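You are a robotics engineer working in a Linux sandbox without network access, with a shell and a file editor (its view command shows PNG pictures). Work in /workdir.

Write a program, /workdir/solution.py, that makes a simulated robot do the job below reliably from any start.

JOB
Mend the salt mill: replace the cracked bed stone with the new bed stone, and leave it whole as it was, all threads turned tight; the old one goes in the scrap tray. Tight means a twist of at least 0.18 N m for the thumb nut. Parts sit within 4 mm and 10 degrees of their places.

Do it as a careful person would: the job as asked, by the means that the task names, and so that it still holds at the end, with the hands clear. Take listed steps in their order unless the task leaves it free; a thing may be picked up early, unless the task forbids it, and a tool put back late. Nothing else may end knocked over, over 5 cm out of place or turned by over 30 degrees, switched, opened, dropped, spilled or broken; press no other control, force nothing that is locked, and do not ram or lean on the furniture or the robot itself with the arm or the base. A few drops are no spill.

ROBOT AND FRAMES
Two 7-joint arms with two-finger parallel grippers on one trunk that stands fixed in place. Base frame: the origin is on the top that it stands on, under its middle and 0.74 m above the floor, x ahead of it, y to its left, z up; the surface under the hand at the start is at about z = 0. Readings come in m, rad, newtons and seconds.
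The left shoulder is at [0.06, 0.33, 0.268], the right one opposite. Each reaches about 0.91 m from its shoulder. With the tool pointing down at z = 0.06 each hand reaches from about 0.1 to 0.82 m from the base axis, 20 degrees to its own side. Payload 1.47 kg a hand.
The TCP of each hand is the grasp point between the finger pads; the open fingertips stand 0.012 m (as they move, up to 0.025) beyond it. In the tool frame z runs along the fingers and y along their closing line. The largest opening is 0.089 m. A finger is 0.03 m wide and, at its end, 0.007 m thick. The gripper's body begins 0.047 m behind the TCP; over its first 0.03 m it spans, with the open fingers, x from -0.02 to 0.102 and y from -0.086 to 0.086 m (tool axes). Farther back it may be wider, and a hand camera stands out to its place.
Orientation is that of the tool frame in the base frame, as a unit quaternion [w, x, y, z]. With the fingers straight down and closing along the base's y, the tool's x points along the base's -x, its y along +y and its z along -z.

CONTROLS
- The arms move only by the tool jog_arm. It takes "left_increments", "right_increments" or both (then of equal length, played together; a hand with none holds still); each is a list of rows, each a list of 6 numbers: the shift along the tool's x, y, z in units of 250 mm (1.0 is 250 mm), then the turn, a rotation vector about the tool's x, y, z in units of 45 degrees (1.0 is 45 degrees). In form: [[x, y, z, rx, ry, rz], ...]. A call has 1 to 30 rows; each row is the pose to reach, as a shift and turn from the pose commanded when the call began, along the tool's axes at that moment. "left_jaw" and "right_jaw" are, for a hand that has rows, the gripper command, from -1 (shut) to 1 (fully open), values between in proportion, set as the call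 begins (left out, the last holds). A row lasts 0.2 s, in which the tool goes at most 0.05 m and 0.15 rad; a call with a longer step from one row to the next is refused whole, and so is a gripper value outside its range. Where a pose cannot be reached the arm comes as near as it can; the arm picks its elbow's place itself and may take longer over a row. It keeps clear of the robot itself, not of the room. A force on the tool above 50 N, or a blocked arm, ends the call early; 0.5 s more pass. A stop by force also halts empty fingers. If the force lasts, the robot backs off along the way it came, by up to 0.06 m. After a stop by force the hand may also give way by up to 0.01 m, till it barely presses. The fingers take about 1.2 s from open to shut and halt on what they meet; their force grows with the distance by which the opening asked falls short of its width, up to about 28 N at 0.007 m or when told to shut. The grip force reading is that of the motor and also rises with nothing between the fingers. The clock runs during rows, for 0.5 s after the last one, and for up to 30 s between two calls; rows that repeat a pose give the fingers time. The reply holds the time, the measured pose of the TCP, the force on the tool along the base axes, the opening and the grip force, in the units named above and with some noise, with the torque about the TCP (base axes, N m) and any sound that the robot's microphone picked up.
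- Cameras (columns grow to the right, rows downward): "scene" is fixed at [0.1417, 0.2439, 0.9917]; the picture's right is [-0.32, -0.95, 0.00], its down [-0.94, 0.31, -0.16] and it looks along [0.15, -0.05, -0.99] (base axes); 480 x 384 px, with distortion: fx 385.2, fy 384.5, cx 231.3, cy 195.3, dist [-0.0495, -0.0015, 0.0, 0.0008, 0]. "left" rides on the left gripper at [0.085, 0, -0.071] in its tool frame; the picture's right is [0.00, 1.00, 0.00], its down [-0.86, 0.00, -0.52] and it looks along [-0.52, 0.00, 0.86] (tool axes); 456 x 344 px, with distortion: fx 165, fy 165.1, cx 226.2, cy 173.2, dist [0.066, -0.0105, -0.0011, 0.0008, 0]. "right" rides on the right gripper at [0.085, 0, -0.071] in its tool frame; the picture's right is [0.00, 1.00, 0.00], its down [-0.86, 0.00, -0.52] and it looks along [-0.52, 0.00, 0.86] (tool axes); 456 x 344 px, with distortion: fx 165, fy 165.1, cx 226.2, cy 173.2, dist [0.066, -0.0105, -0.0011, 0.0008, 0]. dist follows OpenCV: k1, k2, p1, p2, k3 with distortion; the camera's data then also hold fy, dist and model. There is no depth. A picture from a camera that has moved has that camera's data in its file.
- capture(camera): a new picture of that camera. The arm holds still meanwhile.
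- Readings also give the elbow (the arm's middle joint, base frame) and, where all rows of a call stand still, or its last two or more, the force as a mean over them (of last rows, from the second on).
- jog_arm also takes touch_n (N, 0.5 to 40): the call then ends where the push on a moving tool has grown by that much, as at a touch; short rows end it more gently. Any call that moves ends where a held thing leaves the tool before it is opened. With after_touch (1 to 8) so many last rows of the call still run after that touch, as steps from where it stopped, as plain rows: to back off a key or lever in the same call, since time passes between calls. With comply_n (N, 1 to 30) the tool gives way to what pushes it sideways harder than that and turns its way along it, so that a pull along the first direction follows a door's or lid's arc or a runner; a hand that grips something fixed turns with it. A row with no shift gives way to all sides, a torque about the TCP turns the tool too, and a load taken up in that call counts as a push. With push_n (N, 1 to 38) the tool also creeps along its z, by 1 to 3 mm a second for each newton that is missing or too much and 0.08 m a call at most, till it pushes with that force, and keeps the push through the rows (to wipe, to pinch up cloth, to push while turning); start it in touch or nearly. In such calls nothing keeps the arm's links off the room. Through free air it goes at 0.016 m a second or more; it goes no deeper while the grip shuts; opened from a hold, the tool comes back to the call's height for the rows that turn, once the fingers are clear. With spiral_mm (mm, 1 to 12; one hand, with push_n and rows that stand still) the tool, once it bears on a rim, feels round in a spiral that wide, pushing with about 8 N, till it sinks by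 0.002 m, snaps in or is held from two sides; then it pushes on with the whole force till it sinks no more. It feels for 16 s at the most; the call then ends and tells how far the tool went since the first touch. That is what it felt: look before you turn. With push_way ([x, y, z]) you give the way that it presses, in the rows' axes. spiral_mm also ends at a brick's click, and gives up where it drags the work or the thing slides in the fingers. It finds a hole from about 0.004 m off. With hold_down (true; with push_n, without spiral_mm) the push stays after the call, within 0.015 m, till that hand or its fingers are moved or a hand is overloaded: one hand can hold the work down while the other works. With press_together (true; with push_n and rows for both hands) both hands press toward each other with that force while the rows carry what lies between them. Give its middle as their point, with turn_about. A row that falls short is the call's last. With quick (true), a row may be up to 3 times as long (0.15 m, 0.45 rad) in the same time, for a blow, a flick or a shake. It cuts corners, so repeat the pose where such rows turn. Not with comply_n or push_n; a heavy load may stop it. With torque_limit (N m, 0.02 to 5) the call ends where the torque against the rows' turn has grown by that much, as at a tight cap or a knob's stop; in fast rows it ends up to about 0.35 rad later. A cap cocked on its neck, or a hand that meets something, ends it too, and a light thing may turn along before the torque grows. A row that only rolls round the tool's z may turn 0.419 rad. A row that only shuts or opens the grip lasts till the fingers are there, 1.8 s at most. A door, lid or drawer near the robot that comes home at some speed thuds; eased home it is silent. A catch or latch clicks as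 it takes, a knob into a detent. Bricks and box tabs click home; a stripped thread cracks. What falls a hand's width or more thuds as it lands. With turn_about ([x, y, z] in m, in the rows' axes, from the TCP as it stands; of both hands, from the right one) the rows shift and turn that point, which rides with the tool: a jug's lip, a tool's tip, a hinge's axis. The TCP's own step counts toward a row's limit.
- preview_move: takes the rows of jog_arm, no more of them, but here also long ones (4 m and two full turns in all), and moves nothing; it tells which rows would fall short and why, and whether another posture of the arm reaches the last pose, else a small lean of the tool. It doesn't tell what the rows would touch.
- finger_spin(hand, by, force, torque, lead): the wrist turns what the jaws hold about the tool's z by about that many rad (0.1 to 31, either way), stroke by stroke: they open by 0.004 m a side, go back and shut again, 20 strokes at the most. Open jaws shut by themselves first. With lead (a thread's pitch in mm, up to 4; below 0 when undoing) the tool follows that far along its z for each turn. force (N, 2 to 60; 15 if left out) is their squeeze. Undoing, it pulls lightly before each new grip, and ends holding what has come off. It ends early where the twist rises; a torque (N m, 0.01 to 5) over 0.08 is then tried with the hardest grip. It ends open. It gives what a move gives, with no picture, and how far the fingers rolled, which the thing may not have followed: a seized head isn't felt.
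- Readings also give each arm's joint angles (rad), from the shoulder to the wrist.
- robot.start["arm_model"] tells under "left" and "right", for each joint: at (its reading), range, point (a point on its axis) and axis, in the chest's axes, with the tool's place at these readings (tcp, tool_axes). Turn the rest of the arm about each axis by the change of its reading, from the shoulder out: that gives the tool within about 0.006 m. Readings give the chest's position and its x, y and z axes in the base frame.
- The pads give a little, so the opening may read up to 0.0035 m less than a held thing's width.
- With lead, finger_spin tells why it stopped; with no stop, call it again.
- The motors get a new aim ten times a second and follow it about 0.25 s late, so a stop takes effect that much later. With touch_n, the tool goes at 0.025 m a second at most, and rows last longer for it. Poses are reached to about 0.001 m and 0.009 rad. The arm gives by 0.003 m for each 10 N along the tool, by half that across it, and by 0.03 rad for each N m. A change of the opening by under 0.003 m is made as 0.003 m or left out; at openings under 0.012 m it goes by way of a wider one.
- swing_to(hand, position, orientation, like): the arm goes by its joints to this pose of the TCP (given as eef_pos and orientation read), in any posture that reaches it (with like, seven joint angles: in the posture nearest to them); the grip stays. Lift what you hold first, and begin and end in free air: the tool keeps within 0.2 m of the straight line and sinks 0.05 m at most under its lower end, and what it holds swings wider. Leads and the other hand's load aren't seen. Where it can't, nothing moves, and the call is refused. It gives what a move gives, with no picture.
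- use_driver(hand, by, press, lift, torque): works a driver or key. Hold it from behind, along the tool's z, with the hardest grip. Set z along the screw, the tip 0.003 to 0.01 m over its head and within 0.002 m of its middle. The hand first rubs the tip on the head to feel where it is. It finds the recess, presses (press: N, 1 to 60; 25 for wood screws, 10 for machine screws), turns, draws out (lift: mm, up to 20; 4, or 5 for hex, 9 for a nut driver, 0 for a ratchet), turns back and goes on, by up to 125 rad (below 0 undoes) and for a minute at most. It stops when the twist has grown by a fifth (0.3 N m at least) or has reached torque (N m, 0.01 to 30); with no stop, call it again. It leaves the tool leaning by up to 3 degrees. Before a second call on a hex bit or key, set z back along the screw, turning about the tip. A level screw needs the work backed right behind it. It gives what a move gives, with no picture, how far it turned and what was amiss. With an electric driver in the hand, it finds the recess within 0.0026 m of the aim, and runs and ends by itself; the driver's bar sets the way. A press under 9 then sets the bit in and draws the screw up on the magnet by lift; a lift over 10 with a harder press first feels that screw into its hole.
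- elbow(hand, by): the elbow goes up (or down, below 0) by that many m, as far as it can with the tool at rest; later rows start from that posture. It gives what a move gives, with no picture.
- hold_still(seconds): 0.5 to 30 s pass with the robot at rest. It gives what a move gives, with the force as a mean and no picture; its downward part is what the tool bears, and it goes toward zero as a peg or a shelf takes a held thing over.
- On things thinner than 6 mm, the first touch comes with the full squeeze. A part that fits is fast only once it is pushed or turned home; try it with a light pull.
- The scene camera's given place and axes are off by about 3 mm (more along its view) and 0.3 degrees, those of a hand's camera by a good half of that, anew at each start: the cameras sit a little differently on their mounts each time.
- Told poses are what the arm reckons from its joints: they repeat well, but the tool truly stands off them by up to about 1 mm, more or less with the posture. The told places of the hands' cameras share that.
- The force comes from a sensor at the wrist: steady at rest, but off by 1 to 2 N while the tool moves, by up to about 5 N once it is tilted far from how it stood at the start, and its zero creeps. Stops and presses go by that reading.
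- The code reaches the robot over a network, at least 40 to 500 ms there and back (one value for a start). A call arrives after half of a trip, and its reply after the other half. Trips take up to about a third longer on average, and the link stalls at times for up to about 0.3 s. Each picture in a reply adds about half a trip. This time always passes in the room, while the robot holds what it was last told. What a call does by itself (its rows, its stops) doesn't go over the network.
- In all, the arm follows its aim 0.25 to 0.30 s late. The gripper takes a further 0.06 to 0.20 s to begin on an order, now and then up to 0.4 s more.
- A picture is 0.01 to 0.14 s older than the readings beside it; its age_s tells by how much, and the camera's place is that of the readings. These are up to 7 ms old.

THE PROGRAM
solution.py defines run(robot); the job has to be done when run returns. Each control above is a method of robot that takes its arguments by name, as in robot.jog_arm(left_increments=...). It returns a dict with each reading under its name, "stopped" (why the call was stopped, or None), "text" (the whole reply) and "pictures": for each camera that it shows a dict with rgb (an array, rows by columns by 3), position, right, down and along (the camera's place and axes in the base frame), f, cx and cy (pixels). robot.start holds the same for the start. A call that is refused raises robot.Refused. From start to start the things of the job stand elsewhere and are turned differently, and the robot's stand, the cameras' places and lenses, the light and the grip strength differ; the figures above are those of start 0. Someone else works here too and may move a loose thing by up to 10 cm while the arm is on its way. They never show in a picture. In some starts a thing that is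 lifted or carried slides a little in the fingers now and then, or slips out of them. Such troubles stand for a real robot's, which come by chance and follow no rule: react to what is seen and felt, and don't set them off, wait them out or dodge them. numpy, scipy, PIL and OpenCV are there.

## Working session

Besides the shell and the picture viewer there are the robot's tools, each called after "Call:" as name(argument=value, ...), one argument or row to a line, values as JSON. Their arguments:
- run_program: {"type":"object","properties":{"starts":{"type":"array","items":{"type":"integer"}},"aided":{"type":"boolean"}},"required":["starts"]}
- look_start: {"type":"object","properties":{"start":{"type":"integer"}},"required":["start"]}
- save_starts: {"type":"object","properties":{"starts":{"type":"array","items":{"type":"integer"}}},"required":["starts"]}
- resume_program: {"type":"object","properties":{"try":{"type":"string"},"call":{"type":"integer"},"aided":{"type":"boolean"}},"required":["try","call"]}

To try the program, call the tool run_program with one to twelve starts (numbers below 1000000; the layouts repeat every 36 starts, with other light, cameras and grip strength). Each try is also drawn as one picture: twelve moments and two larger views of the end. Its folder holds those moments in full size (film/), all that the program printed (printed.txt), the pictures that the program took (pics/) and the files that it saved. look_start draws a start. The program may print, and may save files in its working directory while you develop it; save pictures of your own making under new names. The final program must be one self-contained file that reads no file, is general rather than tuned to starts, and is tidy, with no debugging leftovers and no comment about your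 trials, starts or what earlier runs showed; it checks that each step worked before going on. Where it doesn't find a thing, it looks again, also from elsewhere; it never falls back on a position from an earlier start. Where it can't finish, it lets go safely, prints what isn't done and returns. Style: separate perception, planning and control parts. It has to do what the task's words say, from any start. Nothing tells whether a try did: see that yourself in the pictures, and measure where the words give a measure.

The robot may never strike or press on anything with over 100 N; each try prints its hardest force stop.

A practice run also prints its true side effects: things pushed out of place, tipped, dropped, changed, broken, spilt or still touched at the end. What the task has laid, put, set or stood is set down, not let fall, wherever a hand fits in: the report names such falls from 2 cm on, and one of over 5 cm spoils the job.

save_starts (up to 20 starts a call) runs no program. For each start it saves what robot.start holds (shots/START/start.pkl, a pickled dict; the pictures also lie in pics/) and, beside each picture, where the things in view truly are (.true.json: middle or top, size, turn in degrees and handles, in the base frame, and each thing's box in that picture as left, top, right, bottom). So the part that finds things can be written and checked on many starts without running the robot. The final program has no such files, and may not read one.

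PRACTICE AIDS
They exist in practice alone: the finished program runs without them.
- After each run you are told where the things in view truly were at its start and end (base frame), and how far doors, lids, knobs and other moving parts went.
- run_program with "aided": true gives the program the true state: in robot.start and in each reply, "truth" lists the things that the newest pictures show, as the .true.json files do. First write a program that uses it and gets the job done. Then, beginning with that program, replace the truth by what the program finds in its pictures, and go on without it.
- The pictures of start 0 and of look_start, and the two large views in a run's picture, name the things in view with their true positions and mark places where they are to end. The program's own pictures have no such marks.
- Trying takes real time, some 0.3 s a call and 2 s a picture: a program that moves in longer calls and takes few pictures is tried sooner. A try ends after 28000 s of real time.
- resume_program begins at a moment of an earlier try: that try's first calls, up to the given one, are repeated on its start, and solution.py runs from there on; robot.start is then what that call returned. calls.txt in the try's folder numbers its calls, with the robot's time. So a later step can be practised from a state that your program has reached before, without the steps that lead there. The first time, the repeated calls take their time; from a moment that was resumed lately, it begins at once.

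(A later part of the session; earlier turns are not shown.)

```bash
cd /workdir && ls && wc -l src/*.py && ls dev | tr '\n' ' ' && ls runs | tail -30
```

```text
dev
pics
runs
shots
solution.py
src
start0
   152 src/a_head.py
   598 src/b_see.py
   467 src/c_plan.py
   714 src/d_control.py
  1931 total
build.py cam.py data.py dims.py drags.py e1.py e2.py e3.py ed.py fake.py fakeall.sh h_drag.py h_drop.py h_drop2.py h_flip.py h_tight.py h_tmp.py h_torque.py lib0.py log.sh m0.png m1.png m2.png mont.py par.sh par2.sh pl.py plan_test.py see.py stub.py t.py t10.py t11.py t12.py t13.py t14.py t15.py t16.py t17.py t18.py t19.py t2.py t20.py t21.py t22.py t23.py t24.py t25.py t26.py t27.py t28.py t29.py t3.py t4.py t5.py t6.py t7.py t8.py t9.py tab.py tail.py v.png vw.py why.sh 052_start130
052_start131
052_start132
052_start133
052_start134
052_start135
052_start137
052_start138
052_start139
052_start140
052_start141
056_start1000
056_start1001
056_start1002
056_start1003
056_start1005
056_start1006
056_start408
056_start418
056_start427
056_start433
056_start463
056_start469
057_start418
058_start12
058_start22
058_start28
058_start29
058_start31
058_start34
```

```bash
cd /workdir && cat src/a_head.py && cat src/c_plan.py
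```

```text
"""Mend the salt mill: strip it, scrap the cracked bed stone, fit the new one and rebuild it.

Lengths are in metres and angles in radians, in the robot's base frame.
A *place* is (x, y, z, yaw, pitch, roll): the middle of a thing's underside, and how it is turned.
A *pose* of a hand is (x, y, z, yaw, tilt): its TCP, the bearing that its camera looks along,
and how far it leans away from the camera's side.
"""
from collections import namedtuple
from contextlib import suppress
from dataclasses import dataclass
from functools import partial
from itertools import chain, islice, product
from operator import itemgetter

import cv2
import numpy as np
from scipy.linalg import block_diag
from scipy.spatial.transform import Rotation

# =============================================================================================
# The things of the job, and geometry that all parts share
# =============================================================================================


@dataclass(frozen=True)
class Part:
    """A loose part of the mill, and how the fingers take it."""
    name: str
    radius: float        # of its round body
    height: float
    seat: float          # height of its underside on the mill
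    width: float         # between the pads
    opening: float       # of the fingers on their way to it
    grip_up: float       # TCP over its underside
    grip_ahead: float = 0.0
    tilt: float = 0.0    # bed stones lie too deep for an upright hand: its palm would meet the spindle
    fits: int = 0        # in how many turns it goes on the spindle; 0 for any

    @property
    def hover(self):
        """The TCP's height where ways begin and end: the part clears the spindle, and a stretched arm still reaches."""
        return min(0.14 + self.grip_up, 0.176)

    @property
    def footprint(self):
        """The radius of table that it takes up round its middle."""
        return 0.05 if self is CRANK else self.radius

    @property
    def barrel(self):
        """The middle and the radius of a round piece that it can be taken by however it lies."""
        if self is CRANK:
            return np.array([KNOB_REACH, 0.0, 0.022]), KNOB_RADIUS
        return np.array([0.0, 0.0, {NUT: 0.0107, HOPPER: 0.024}.get(self, self.height / 2)]), self.radius

    @property
    def balls(self):
        """Balls (x, y, z, radius) in its own frame that stand for it while it is carried."""
        return [(0.0, 0.0, self.radius, self.radius)] + [(KNOB_REACH, 0.0, 0.019, 0.018)] * (self is CRANK)


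NUT = Part('thumb nut', 0.014, 0.016, 0.100, 0.0275, 0.046, 0.0270)
CRANK = Part('crank', 0.012, 0.012, 0.088, 0.014, 0.036, 0.0270, grip_ahead=0.031, fits=1)
HOPPER = Part('hopper', 0.0385, 0.061, 0.026, 0.077, 0.0888, 0.048)
RUNNER = Part('runner stone', 0.0275, 0.020, 0.046, 0.055, 0.072, 0.027, fits=4)
OLD_STONE = Part('cracked bed stone', 0.028, 0.020, 0.026, 0.056, 0.072, 0.0343, 0.005, np.radians(35))
NEW_STONE = Part('new bed stone', 0.028, 0.020, 0.026, 0.056, 0.072, 0.0343, 0.005, np.radians(35))

SPINDLE_TOP = 0.116
THREAD_LENGTH, PITCH = 0.006, 0.001
TIGHT = 0.18               # N m
KNOB_REACH, KNOB_RADIUS, KNOB_TOP = 0.070, 0.011, 0.036     # from the underside of the crank's hub
BASE_HALF, BASE_TOP = 0.052, 0.026
PLATE_HALF, PLATE_TOP = (0.075, 0.060), 0.006
TRAY_HALF, TRAY_RIM, TRAY_FLOOR = 0.060, 0.020, 0.004
LEAFLET_HALF, LEAFLET_HIGH, LEAFLET_LEAN, LEAFLET_DEEP = 0.21, 0.265, 0.148, 0.193
FURROWS = 18               # on a bed stone's top
FULL_OPENING = 0.0888
CLUTTER_TOP = 0.125        # crocks and other things that are no part of the job stay under this height
CELL = 0.006               # of maps of the table
MOST_TILT = 1.22           # of a hand that stands a part on the table
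LEVEL = 0.12               # a part that leans by less counts as upright


def wrap(angle):
    return (angle + np.pi) % (2 * np.pi) - np.pi


def turn_z(angle):
    """Rotation matrices about the vertical."""
    c, s = np.cos(angle), np.sin(angle)
    o = np.zeros_like(c)
    return np.stack([c, -s, o, s, c, o, o, o, o + 1], -1).reshape(np.shape(c) + (3, 3))


def axes_of(place):
    return Rotation.from_euler('ZYX', place[..., 3:]).as_matrix()


def place_of(position, axes):
    return np.r_[position, Rotation.from_matrix(axes).as_euler('ZYX')]


def spun(place, angle):
    """A place turned about the thing's own axis."""
    return place_of(place[:3], axes_of(place) @ turn_z(angle))


def end_for_end(place, length):
    """The place of a thing that is turned over within a length along its axis."""
    axes = axes_of(place)
    return place_of(place[:3] + length * axes[:, 2], axes * [1, -1, -1])


def placed(points, place):
    """Where a thing's own points are when it stands at a place, or at each of many."""
    return points @ np.swapaxes(axes_of(place), -1, -2) + place[..., None, :3]


def lean_of(place):
    """The angle between a thing's own up and the vertical."""
    return np.arccos(np.cos(place[4]) * np.cos(place[5]))


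def attitude(pose):
    """The tool's axes, as columns, for hand poses."""
    pose = np.asarray(pose, float)
    c, s = np.cos(pose[..., 4]), np.sin(pose[..., 4])
    o = np.zeros_like(c)
    lean = np.stack([-c, o, -s, o, o + 1, o, s, o, -c], -1).reshape(np.shape(c) + (3, 3))
    return turn_z(pose[..., 3]) @ lean


def pose_of(position, axes):
    """The hand pose for a TCP and the tool's axes."""
    yaw = np.arctan2(-axes[0, 1], axes[1, 1])
    fingers = axes[:, 2] @ turn_z(yaw)
    return np.r_[position, yaw, np.arctan2(-fingers[0], -fingers[2])]


def at_height(pose, z):
    """A copy of poses or places with another z."""
    moved = np.array(pose, float)
    moved[..., 2] = z
    return moved


def fingertip(gap):
    """How far the fingertips stand beyond the TCP: the fingers swing on links."""
    return np.sqrt(0.055 ** 2 - (gap / 2 - 0.0089) ** 2) - 0.030


# =============================================================================================
# Planning: where a hand can stand, and how it gets there without touching anything
# =============================================================================================


class Chain:
    """One arm's kinematics, for many postures at once."""
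    LOCKED_SHOULDER = 0.55     # an upright upper arm, swivelled by a right angle, cannot follow a jog
    FLANGE = 11                # the first of an arm's balls that move with the hand

    def __init__(self, model, chest):
        self.zero = np.array(model['at'])
        self.points = np.array(model['point']) + chest
        self.axes = np.array(model['axis']) / np.linalg.norm(model['axis'], axis=1, keepdims=True)
        self.tcp = np.array(model['tcp']) + chest
        self.tool = np.array(model['tool_axes']).T
        self.low, self.high = np.array(model['range']).T
        self.low[3], self.low[5] = 0.48, 0.15      # keeps off a straight elbow and a straight wrist
        self.foot = self.points[0, :2]

    def forward(self, q):
        """TCP, tool axes, and each joint's point and axis."""
        turn, shift = np.tile(np.eye(3), (len(q), 1, 1)), np.zeros((len(q), 3))
        points, axes = [], []
        for i in range(7):
            points.append(turn @ self.points[i] + shift)
            axes.append(turn @ self.axes[i])
            turn = turn @ Rotation.from_rotvec(np.outer(q[:, i] - self.zero[i], self.axes[i])).as_matrix()
            shift = points[-1] - turn @ self.points[i]
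        return turn @ self.tcp + shift, turn @ self.tool, np.stack(points, 1), np.stack(axes, 1)

    def solve(self, q, poses, steps, keep_swivel=False):
        """Least joint motion toward the poses, as the robot's own jog makes it. Also what is left."""
        q, wanted = np.array(q, float), attitude(poses)
        for _ in range(steps):
            tcp, tool, points, axes = self.forward(q)
            twist = Rotation.from_matrix(wanted @ tool.transpose(0, 2, 1)).as_rotvec()
            error = np.hstack([poses[:, :3] - tcp, 0.3 * twist])
            jacobian = np.concatenate([np.cross(axes, tcp[:, None] - points), 0.3 * axes], 2)
            if keep_swivel:
                jacobian[:, 2] = 0
            normal = jacobian.transpose(0, 2, 1) @ jacobian + 1e-5 * np.eye(6)
            step = (jacobian @ np.linalg.solve(normal, error[..., None]))[..., 0]
            q += step * np.minimum(1, 0.5 / (np.abs(step).max(1, keepdims=True) + 1e-9))
        return q, np.linalg.norm(error, axis=1)

    def track(self, q, paths):
        """The postures along paths (N, steps, 5); NaN from where a path is lost."""
        postures, lost = [], np.zeros(len(paths), bool)
        q = np.broadcast_to(q, (len(paths), 7))
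        for poses in paths.transpose(1, 0, 2):
            q, left = self.solve(q, poses, 4)
            lost |= (left > 0.002) | (np.hypot(np.sin(q[:, 1]), np.cos(q[:, 2])) < self.LOCKED_SHOULDER)
            postures.append(np.where(lost[:, None], np.nan, q))
        return np.stack(postures, 1)

    def postures(self, poses):
        """Elbow-up postures (swivels, N, 7) that reach the poses; NaN where there is none."""
        offset = poses[:, :2] - self.foot
        seed = np.tile([0.0, 0.0, 0.0, 2.2, 0.0, 1.0, 0.0], (len(poses), 1))
        seed[:, 0] = np.arctan2(offset[:, 1], offset[:, 0]) * self.axes[0, 2]
        found = [self.solve(seed, poses, 20, keep_swivel=True)]
        for way in (0.45, -0.45):
            q = found[0][0]
            for _ in range(3):
                found.append(self.solve(q + way * np.eye(7)[2], poses, 6, keep_swivel=True))
                q = found[-1][0]
        q = np.array([np.where(left[:, None] < 0.002, q, np.nan) for q, left in found])
        q[..., 6] = wrap(q[..., 6])
        return q

    def balls(self, q, hand):
        """Balls (x, y, z, radius) that cover the arm from its upper link on; the hand's come last."""
        tcp, tool, points, axes = self.forward(q)
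        shoulder, upper, elbow, wrist, flange = (points[:, i] for i in (0, 2, 3, 5, 6))
        forearm = axes[:, 4] * np.sign(np.sum(axes[:, 4] * (wrist - elbow), 1, keepdims=True))
        aside = axes * self.axes[0, 2]         # the links bulge to one side, and the two arms are mirror images
        links = [(shoulder + 0.06 * aside[:, 1], 0.06), (0.7 * shoulder + 0.3 * upper + 0.05 * aside[:, 1], 0.06),
                 (0.35 * shoulder + 0.65 * upper, 0.065), (elbow, 0.08)]
        links += [(point - 0.075 * aside[:, 3], 0.05) for point in (elbow, wrist - 0.3 * forearm)]
        links += [(wrist - back * forearm, 0.06) for back in (0.27, 0.18, 0.0)]
        links += [(wrist - back * forearm - 0.065 * aside[:, 5], 0.045) for back in (0.08, 0.0)]
        links += [(flange - back * tool[:, :, 2], 0.05) for back in (0.097, 0.03)]
        centres = np.concatenate([np.stack([centre for centre, _ in links], 1),
                                  tcp[:, None] + hand[:, :3] @ tool.transpose(0, 2, 1)], 1)
        radii = np.r_[[radius for _, radius in links], hand[:, 3]]
        return np.concatenate([centres, np.broadcast_to(radii[:, None], centres.shape[:2] + (1,))], 2)


def hand_balls(gap):
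    """Balls that cover a hand, in the tool's frame."""
    tip, half = fingertip(gap), gap / 2
    balls = [(0, 0, -0.17, 0.045), (0.088, 0, -0.075, 0.022), (0.055, 0, -0.1, 0.02), (-0.04, 0, -0.12, 0.025)]
    for side in (1, -1):
        balls += [(x, side * (half + 0.004), tip - 0.004, 0.005) for x in (0.011, -0.011)]
        balls += [(0, side * (half + 0.006), tip - 0.028, 0.017), (0, side * (half + 0.02), tip - 0.06, 0.022),
                  (0, side * 0.025, -0.09, 0.04), (0, side * 0.015, -0.125, 0.042)]
    return np.array(balls)


def solid(place, top, ahead=0.0, half=(0.0, 0.0), radius=0.0):
    """An upright box with rounded corners, or a post, that stands on the table."""
    x, y, _, yaw = place[:4]
    return x + ahead * np.cos(yaw), y + ahead * np.sin(yaw), yaw, *half, radius, top


def distance_to(solids, balls):
    """The gaps (..., balls, solids) between balls and solids."""
    x, y, yaw, long, wide, radius, top = np.array(solids, np.float32).T
    bx, by, bz, size = np.moveaxis(balls.astype(np.float32), -1, 0)[..., None]
    along = np.abs((bx - x) * np.cos(yaw) + (by - y) * np.sin(yaw)) - long
    across = np.abs((by - y) * np.cos(yaw) - (bx - x) * np.sin(yaw)) - wide
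    flat = np.hypot(np.maximum(along, 0), np.maximum(across, 0)) - radius
    return np.hypot(np.maximum(flat, 0), np.maximum(bz - top, 0)) - size


class Room:
    """What is known to stand about, and where."""

    def __init__(self):
        self.feet = []             # of the arms
        self.mill = self.tray = self.leaflet = None
        self.places = {}           # of the parts that are not in a hand
        self.let_go_at = None      # the place where a part last left the fingers
        self.resting_arm = None    # its balls
        self.table = None          # a grid of (x, y, distance from clutter and from the table's edge)

    def is_on_axis(self, place):
        return self.mill is not None and np.linalg.norm(place[:2] - self.mill[:2]) < 0.012

    def is_mounted(self, part):
        return part in self.places and self.is_on_axis(self.places[part])

    def is_seated(self, part):
        if not self.is_mounted(part):
            return False
        error = self.places[part] - at_height(self.mill, part.seat)
        return abs(error[2]) < 0.006 and (part is not CRANK or abs(wrap(error[3])) < np.radians(10))

    def is_scrapped(self, part):
        if part not in self.places:
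            return False
        offset = (self.places[part] - self.tray)[:3] @ turn_z(self.tray[3])
        return np.abs(offset[:2]).max() < TRAY_HALF - part.radius + 0.002

    def ground(self, points):
        """The height of what a thing would lie on, at each of the points."""
        heights = np.zeros(points.shape[:-1])
        for place, half, top in ((self.tray, TRAY_HALF, TRAY_FLOOR), (self.mill, PLATE_HALF, PLATE_TOP), (self.mill, BASE_HALF, BASE_TOP)):
            if place is not None:
                heights = np.where(np.all(np.abs((points - place[:3]) @ turn_z(place[3]))[..., :2] < half, -1), top, heights)
        return heights

    def clutter_gap(self, balls):
        """The least gap between those of the balls (..., balls, 4) that hang low and any clutter."""
        if self.table is None:
            return np.inf
        cells = np.clip((balls[..., :2] - self.table[0, 0, :2]) / CELL + 0.5, 0, len(self.table) - 1).astype(int)
        gaps = self.table[cells[..., 0], cells[..., 1], 2] - balls[..., 3]
        return np.where(balls[..., 2] - balls[..., 3] < CLUTTER_TOP, gaps, np.inf).min(-1)

    def fixed_balls(self):
        """Balls that cover the robot's trunk and the feet of its arms."""
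        feet = [(*foot, z, 0.06) for foot in self.feet for z in np.arange(0.02, 0.3, 0.06)]
        mast = [(-0.25 * (z - 0.11), 0, z, 0.018) for z in np.arange(0.14, 0.9, 0.03)]
        return np.array([(0, 0, 0.03, 0.04), *((x, 0, 0.1, 0.028) for x in (0.05, 0.0, -0.04, -0.08)), *mast, *feet])
< truncated lines 319-381 >
...""
    up = axes_of(place)[:, 2]
    toward_camera = -turn_z(poses[..., 3])[..., 0] @ up
    return wrap(np.arctan2(toward_camera, up[2]) + poses[..., 4] - np.pi / 4) + np.pi / 4


def is_endwise(place, poses):
    """Whether the fingers close along a part's axis in these poses."""
    return np.abs(attitude(poses)[..., 1] @ axes_of(place)[:, 2]) > 0.7


def taking_poses(part, place, yaws=None):
    """Hand poses that take a part as it lies. One that lies over is taken by its barrel, or by its two ends."""
    if lean_of(place) < LEVEL:
        return grasp_poses(part, place, None if part is CRANK else yaws)

    def poses_about(middle, yaws, most_tilt, width, depth, behind):
        """depth, behind: of the middle, from the fingertips and from the pads' centre line."""
        poses = grasp_poses(part, np.r_[placed(middle[None], place)[0], place[3:]], yaws, np.zeros(3))
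        poses = np.vstack([poses * [1, 1, 1, 1, 0] + [0, 0, 0, 0, tilt] for tilt in (-most_tilt, 0.0, most_tilt)])
        poses[:, :3] -= attitude(poses) @ [-behind, 0.0, fingertip(width) - min(depth, poses[0, 2] - 0.006)]
        return poses
    up, (middle, radius) = axes_of(place)[:, 2], part.barrel
    if lean_of(place) < np.pi - LEVEL:
        yaws = np.arctan2(up[1], up[0]) + np.array([0, np.pi])
    poses = poses_about(middle, yaws, 0.175, 2 * radius, min(radius / 2, 0.012), 0.007)
    if part is CRANK or abs(up[2]) > 0.35:
        return poses
    return np.vstack([poses, poses_about(SHAPES[part].middle, yaws + np.pi / 2, 0.35, part.height, 0.028 - radius, 0.0)])


@dataclass
class Way:
    """A way to a pose over a target: jogged along a path, and then, if need be, swung to a pose."""
    cost: float
    target: np.ndarray
    path: np.ndarray
    posture: np.ndarray        # at its end
    swing: np.ndarray = None


class Planner:
    """Chooses poses, postures and paths for one arm."""
    LEAST_GAP, EASY_GAP = 0.004, 0.045
    SWING_COST = 2.5

    def __init__(self, chain, room):
        self.chain, self.room = chain, room
        self.barred = np.zeros((0, 5))     # poses that the arm has turned out not to reach
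        self.refused = np.zeros((0, 2, 7))     # the first and last postures of swings that the robot would not make

    def bar(self, pose):
        self.barred = np.vstack([self.barred, pose])

    def bar_swing(self, first, last):
        self.refused = np.vstack([self.refused, [[first, last]]])

    def strain(self, q, hand, ignore=()):
        """0 for postures (..., 7) with room to spare, more near things or joint limits, inf where barred."""
        flat = q.reshape(-1, 7)
        margin = np.minimum(flat - self.chain.low, self.chain.high - flat) - [0.05, 0.05, 0.05, 0.02, 0.05, 0.05, 0.1]
        fit = margin.min(1) > 0
        strain = np.full(len(flat), np.inf)
        if fit.any():
            balls = self.chain.balls(flat[fit], hand)
            gap = self.room.clearance(balls, ignore)
            tight = 3 * np.maximum(0, 1 - gap / self.EASY_GAP) + 1.5 * np.maximum(0, 1 - margin[fit].min(1) / 0.2)
            tight += 4 * np.maximum(0, 1 - self.room.clutter_gap(balls[:, -len(hand):]) / 0.02)
            strain[fit] = np.where(gap > self.LEAST_GAP, tight, np.inf)
        return strain.reshape(q.shape[:-1])

    def stances(self, targets, hover, hand, ignore=()):
        """For each target, the cost and posture of the best stance that can also rise to the hover height."""
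        q = self.chain.postures(targets)
        cost = self.strain(q, hand, ignore) + 0.6 * np.abs(np.nan_to_num(q[..., 2]))
        apart = targets[:, None] - self.barred
        failures = np.sum(np.hypot(np.linalg.norm(apart[..., :2], axis=2) / 0.03, wrap(apart[..., 3]) / 0.35) < 1, 1)
        cost += np.where(failures < 2, 5.0 * failures, np.inf)
        swivel, which = np.nonzero(np.isfinite(cost))
        if len(which):
            rise = np.linspace(targets[which], at_height(targets[which], hover), 3, axis=1)[:, 1:]
            cost[swivel, which] += 0.3 * self.strain(self.chain.track(q[swivel, which], rise), hand, ignore).max(1)
        return cost.min(0), q[cost.argmin(0), np.arange(len(targets))]

    def effort(self, resting_arm):
        """What the whole job would cost this arm, with the other one resting so."""
        room = self.room
        other, room.resting_arm = room.resting_arm, resting_arm
        grips = [(part, place, 'mill' if room.is_mounted(part) else part) for part, place in room.places.items()]
        total = 0.0
        for part, place, ignore in grips + [(OLD_STONE, room.tray, 'tray')]:
            cost, _ = self.stances(grasp_poses(part, place), part.hover, hand_balls(part.opening), [ignore])
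            total += min(cost.min(), 100.0 if ignore == 'mill' else 10.0)
        room.resting_arm = other
        return total + 6 * abs(np.linalg.norm(room.mill[:2] - self.chain.foot) - 0.4)

    def spin_range(self, q, pose, hand):
        """How far the hand can turn about the vertical over the mill: clockwise (below 0), and the other way."""
        step = np.array([-0.25, 0.25])
        paths = pose + np.multiply.outer(np.outer(step, np.arange(1, 26)), np.eye(5)[3])
        free = self.strain(self.chain.track(q, paths), hand, ['mill']) < 2.8
        return step * np.cumprod(free, 1).sum(1)

    def ways(self, q, pose, targets, hover, hand, ignore=(), extra_cost=0.0):
        """Ways from the present posture to the hover height over any of the targets, the best first."""
        cost, postures = self.stances(targets, hover, hand, ignore)
        extra_cost = np.broadcast_to(extra_cost, cost.shape)
        rank = cost + extra_cost + 0.2 * np.abs(np.nan_to_num(postures[:, 6]) - q[6])
        best = [i for i in np.argsort(rank)[:10] if np.isfinite(rank[i])]
        if not best:
            return []
        ways = self.jogged_ways(q, pose, targets[best], hover, hand, ignore, extra_cost[best])
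        for i in best[:4]:
            ways += self.swung_ways(q, pose, targets[i], postures[i], hover, hand, rank[i])
        return sorted(ways, key=lambda way: way.cost)

    def jogged_ways(self, q, pose, targets, hover, hand, ignore, extra_cost):
        share = np.linspace(0, 1, 13)
        slope = max(pose[2], hover) * (1 - share) + hover * share
        profiles = [slope, slope + 0.08 * np.sin(np.pi * share), np.maximum(slope, 0.26), np.maximum(slope, 0.36)]
        paths, extra = [], []
        for target, more in zip(targets, extra_cost):
            turn = wrap(target[3] - pose[3])
            for turn, heights, curved in product((turn, turn - np.copysign(2 * np.pi, turn)), profiles, (False, True)):
                paths.append(self.path(pose, np.r_[target[:3], pose[3] + turn, target[4]], heights, hover, curved))
                extra.append(more)
        paths = np.array(paths)
        postures = self.chain.track(q, paths)
        on_way = self.strain(postures[:, 2:-2], hand).max(1)
        at_end = self.strain(postures[:, -2:], hand, ignore).max(1)
        steps = np.abs(np.diff(paths, axis=1))
        seconds = np.maximum(np.linalg.norm(steps[..., :3], axis=2) / 0.22, steps[..., 3:].max(2) / 0.7).sum(1)
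        swivel = np.nan_to_num(postures[:, -1, 2])
        cost = at_end + 0.5 * on_way + 0.12 * seconds + 2 * swivel ** 2 + extra
        best = {*np.argsort(cost)[:8], *np.argsort(cost + 100 * paths[..., 2].max(1))[:4]}       # and the best low ones
        return [Way(cost[i], paths[i, -1], paths[i, 1:-2], postures[i, -3]) for i in best if np.isfinite(cost[i])]

    def path(self, start, end, heights, hover, curved):
        """Up, across at these heights (straight, or in an arc about the arm's foot), down to hover, and to the end."""
        across = at_height(np.linspace(start, end, len(heights)), heights)
        if curved:
            first, last = (complex(*(pose[:2] - self.chain.foot)) for pose in (start, end))
            arc = first * (last / first) ** np.linspace(0, 1, len(across))
            across[:, :2] = self.chain.foot + np.column_stack([arc.real, arc.imag])
        over = at_height(end, hover)
        return np.vstack([start, (start + across[0]) / 2, across, (across[-1] + over) / 2, over, (over + end) / 2, end])

    def swung_ways(self, q, pose, target, posture, hover, hand, cost):
        """A change of posture, made high up if it can be, because the tool's path is then the robot's own."""
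        levels = np.array([0.36, 0.28, 0.22, 0.0])
        firsts = at_height(np.tile(pose, (4, 1)), np.maximum(levels, pose[2]))
        lasts = at_height(np.tile(target, (4, 1)), np.maximum(levels, hover))
        rises = self.chain.track(q, np.linspace(pose, firsts, 5, axis=1))[:, -1]
        rises[firsts[:, 2] == pose[2]] = q
        ends = self.chain.track(posture, np.linspace(target, lasts, 5, axis=1))[:, -1]
        strain = self.strain(np.linspace(rises[:, None], ends[None], 14)[1:], hand).max(0)
        lowness = 6 * np.maximum(0, 0.3 - firsts[:, 2, None]) + 6 * np.maximum(0, 0.3 - lasts[:, 2])
        like_first, like_last = (np.abs(q[:, None] - self.refused[:, k]).max(2) < 0.5 for k, q in enumerate((rises, ends)))
        refusals = like_first @ (1 + 2 * like_last.T)
        total = cost + self.SWING_COST + 0.6 * strain + lowness + np.where(refusals < 3, 8.0 * refusals, np.inf)
        i, k = np.unravel_index(np.argmin(total), total.shape)
        return [Way(total[i, k], target, firsts[i, None], ends[k], lasts[k])] if np.isfinite(total[i, k]) else []

    def detours(self, q, pose, target, hand):
        """Ways to roomy poses, high up and at some distance, from which a target may be easier to get to."""
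        toward = np.arctan2(*((pose[:2] + target[:2]) / 2 - self.chain.foot)[::-1])
        stops = np.array([[*(self.chain.foot + radius * turn_z(toward + aside)[:2, 0]), 0.3, yaw, 0.0] for radius, aside, yaw
                          in product((0.3, 0.45), np.linspace(-1, 1, 5), pose[3] + np.arange(6) * np.pi / 3)])
        stops = stops[np.linalg.norm(stops[:, :3] - pose[:3], axis=1) > 0.05]
        return self.ways(q, pose, stops, 0.3, hand, extra_cost=4 * np.linalg.norm(stops[:, :2] - target[:2], axis=1))

    def sidesteps(self, q, pose, hand):
        """Short, level ways out for a hand that stands too near the robot's own body to rise."""
        steps = np.diag([0.03, 0.03, 0.0, 0.6, 0.0])[[0, 1, 3]]
        paths = pose + np.vstack([steps, -steps])[:, None]
        postures = self.chain.track(q, paths)[:, -1]
        return [Way(cost, path[-1], path, posture)
                for cost, path, posture in zip(self.strain(postures, hand), paths, postures) if np.isfinite(cost)]

    def ways_to_rest(self, q, pose, other_foot):
        """Ways up, in and round the arm's foot, to postures that leave the work and the other arm free."""
        bearing = np.arctan2(*(pose[:2] - self.chain.foot)[::-1])
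        top, share = at_height(pose, 0.40), np.linspace(0, 1, 14)
        paths = []
        for sweep, radius, turn in product(np.radians(np.arange(-160, 161, 20)), (0.2, 0.3, 0.42), (-1.5, 0.0, 1.5)):
            arc = np.outer(share, [0, 0, 0, sweep + turn, -pose[4]]) + top
            arc[:, :2] = self.chain.foot + radius * turn_z(bearing + sweep * share)[:, :2, 0]
            paths.append(np.vstack([np.linspace(pose, arc[0], 5)[1:-1], arc]))
        paths, hand = np.array(paths), hand_balls(FULL_OPENING)
        postures = self.chain.track(q, paths)
        on_way = self.strain(postures[:, 1:], hand).max(1) + 0.3 * np.abs(postures[:, -1] - q).max(1)
        free = np.isfinite(on_way)
        paths, reached, on_way = paths[free], postures[free, -1], on_way[free]
        loose = [place for part, place in self.room.places.items() if not self.room.is_mounted(part)]
        work = [solid(place, 0.6) for place in (self.room.mill, self.room.mill, self.room.tray, *loose, (*other_foot, 0, 0))]
        ways = []
        for swivel in (0.0, 1.2, -1.2, 2.2, -2.2) if len(paths) else ():     # turns the shoulder's housing aside
            last, left = self.chain.solve(reached + swivel * np.array([-1, 0, 1, 0, 0, 0, 0]), paths[:, -1], 12, True)
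            link_gaps, hand_gaps = np.split(distance_to(work, self.chain.balls(last, hand)), [Chain.FLANGE], 1)
            cost = on_way + self.strain(np.linspace(reached, last, 6), hand).max(0) + np.where(left < 0.002, 0, np.inf)
            cost += 20 * np.maximum(0, 0.4 - hand_gaps.min((1, 2)))
            cost += 40 * np.maximum(0, 0.18 - link_gaps[..., :-1].min(1)).sum(1).clip(0, 0.3)
            ways += [Way(cost[i] + 1.5 * bool(swivel), paths[i, -1], paths[i], last[i], paths[i, -1] if swivel else None)
                     for i in np.argsort(cost)[:4] if np.isfinite(cost[i])]
        return sorted(ways, key=lambda way: way.cost)

    def way_out(self, part, middle):
        """A short shift along the table that takes a part clear of other things, and toward the arm's easy reach."""
        shifts = 0.05 * turn_z(np.arange(16) * np.pi / 8)[:, :, 0]
        probes = np.insert((middle * [1, 1, 0] + np.multiply.outer([0.3, 1.0], shifts)), 3, part.radius, axis=2)
        gaps = distance_to(self.room.solids([part]), probes).min(2).clip(None, 0.06)
        reach = np.abs(np.linalg.norm(probes[1, :, :2] - self.chain.foot, axis=1) - 0.42)
        return shifts[np.argmax([3, 1] @ gaps - 0.5 * reach + np.minimum(self.room.clutter_gap(probes[1, :, None]), 0.1)), :2]

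    def spots(self, part, taker_foot, tried):
        """Points of bare table where a part can wait without being in the way, and their costs: less near the mill.

        taker_foot: of the arm that will fetch it. tried: points that are not to be used again.
        """
        size, points = part.footprint, self.room.table[::2, ::2].reshape(-1, 3)
        points = points[points[:, 2] > size + 0.03]
        for middle, least, most in [(self.chain.foot, 0.25, 0.66), (taker_foot, 0.25, 0.66), *((spot, 0.03, 9) for spot in tried)]:
            reach = np.linalg.norm(points[:, :2] - middle, axis=1)
            points = points[(reach > least) & (reach < most)]
        xy = points[:, :2]
        probes = np.column_stack([xy, np.zeros(len(xy)), np.full(len(xy), size)])
        gap = distance_to(self.room.solids([part]), probes).min(1)
        cost = np.linalg.norm(xy - self.room.mill[:2], axis=1) + 5 * np.maximum(0, 0.075 - gap)
        cost += 3 * np.maximum(0, 0.14 - points[:, 2])
        cost += 3 * np.maximum(0, 0.34 - np.linalg.norm(xy[:, None] - self.room.feet, axis=2).min(1))
        if NEW_STONE in self.room.places and not self.room.is_mounted(NEW_STONE):       # a leaning hand needs room
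            cost += 3 * np.maximum(0, 0.13 + size - np.linalg.norm(xy - self.room.places[NEW_STONE][:2], axis=1))
        chosen = []
        for i in np.argsort(cost):
            if gap[i] > 0.03 and len(chosen) < 30 and np.all(np.linalg.norm(xy[i] - xy[chosen], axis=1) > 0.045):
                chosen.append(i)
        return xy[chosen], 8 * cost[chosen]
```

```bash
cd /workdir && sed -n 160,235p src/c_plan.py
```

```text
        return np.where(balls[..., 2] - balls[..., 3] < CLUTTER_TOP, gaps, np.inf).min(-1)

    def fixed_balls(self):
        """Balls that cover the robot's trunk and the feet of its arms."""
        feet = [(*foot, z, 0.06) for foot in self.feet for z in np.arange(0.02, 0.3, 0.06)]
        mast = [(-0.25 * (z - 0.11), 0, z, 0.018) for z in np.arange(0.14, 0.9, 0.03)]
        return np.array([(0, 0, 0.03, 0.04), *((x, 0, 0.1, 0.028) for x in (0.05, 0.0, -0.04, -0.08)), *mast, *feet])

    def solids(self, ignore=()):
        """All solids but those of the things named; 'mill' takes in the parts that are on it."""
        origin = np.zeros(4)
        solids = [solid(origin, 0.07, radius=0.05), solid(origin, 0.115, -0.02, (0.09, 0.026))]
        solids += [solid(origin, z + 0.06, -0.25 * (z - 0.11), radius=0.025) for z in np.arange(0.14, 0.9, 0.1)]
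        if self.mill is not None and 'mill' not in ignore:
            solids += [solid(self.mill, 0.008, half=PLATE_HALF), solid(self.mill, 0.03, half=(BASE_HALF, BASE_HALF)),
                       solid(self.mill[:4] - [0, 0, 0, np.pi / 2], 0.02, BASE_HALF, (0.022, 0.04)),
                       solid(self.mill, SPINDLE_TOP, radius=0.008)]
        if self.tray is not None and 'tray' not in ignore:
            solids.append(solid(self.tray, TRAY_RIM, half=(TRAY_HALF, TRAY_HALF)))
        if self.leaflet is not None:
            solids += [solid(self.leaflet, LEAFLET_HIGH * (k + 1) / 16, (front + LEAFLET_DEEP) / 2,
                             ((LEAFLET_DEEP - front) / 2, LEAFLET_HALF), 0.004)
                       for k, front in enumerate(np.arange(16) * LEAFLET_LEAN / 16)]         # as a stair
        if self.leaflet is not None or self.mill is not None:
            solids.append(self.wall())
        for part, place in self.places.items():
            if part in ignore or 'mill' in ignore and self.is_mounted(part):
                continue
            if lean_of(place) > LEVEL:
                solids += [solid((x, y, 0, 0), z + radius, radius=radius) for *middle, radius in part.balls
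                           for x, y, z in placed(np.array([middle]), place)]
                continue
            solids.append(solid(place, place[2] + part.height, radius=part.radius))
            if part is CRANK:
                solids += [solid(place, place[2] + part.height, KNOB_REACH / 2, (KNOB_REACH / 2, 0.007)),
                           solid(place, place[2] + KNOB_TOP, KNOB_REACH, radius=KNOB_RADIUS)]
        return solids

    def wall(self):
        """The wall runs square to the mill, behind the parts and the leaflet, or behind the least room that a leaflet needs."""
        if self.leaflet is None:
            yaw, corners = self.mill[3] + np.pi / 2, placed(np.array([[0, BASE_HALF + LEAFLET_DEEP, 0]]), self.mill)
        else:
            yaw = self.leaflet[3] - (0.0 if self.mill is None else wrap(4 * (self.leaflet[3] - self.mill[3])) / 4)
            corners = placed(np.array([[LEAFLET_DEEP, y, 0] for y in (LEAFLET_HALF, -LEAFLET_HALF)]), self.leaflet)
        back = turn_z(yaw)[:, 0]
        behind = max([*corners @ back, *(place[:3] @ back + part.radius for part, place in self.places.items())])
        return solid((0, 0, 0, yaw), 2.0, behind + 1.0, (1.0, 3.0))

    def clearance(self, balls, ignore=()):
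        """The least gap between an arm's balls (..., balls, 4) and anything else, the robot's own feet too."""
        gap = distance_to(self.solids(ignore), balls).min((-1, -2))
        columns = [solid((*foot, 0, 0), 0.32, radius=0.055) for foot in self.feet]
        gap = np.minimum(gap, distance_to(columns, balls[..., Chain.FLANGE:, :]).min((-1, -2)))
        apart = np.linalg.norm(balls[..., None, :3] - self.resting_arm[:, :3], axis=-1)
        return np.minimum(gap, (apart - balls[..., None, 3] - self.resting_arm[:, 3] - 0.03).min((-1, -2)))


def grasp_poses(part, place, yaws=None, offset=None):
    """Hand poses that hold a part at a place. offset: the part from the TCP, along the hand's bearing."""
    if yaws is None:
        yaws = [place[3]] if part is CRANK else place[3] + np.arange(24) * np.pi / 12
    if offset is None:
        offset = [-part.grip_ahead, 0.0, -part.grip_up]
    yaws = np.array(yaws, float)
    return np.column_stack([place[:3] - turn_z(yaws) @ offset, yaws, np.full(len(yaws), part.tilt)])


def righting_tilt(place, poses):
    """How far a hand that grips a part in these poses would have to lean to hold it upright."""
    up = axes_of(place)[:, 2]
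    toward_camera = -turn_z(poses[..., 3])[..., 0] @ up
    return wrap(np.arctan2(toward_camera, up[2]) + poses[..., 4] - np.pi / 4) + np.pi / 4


def is_endwise(place, poses):
```

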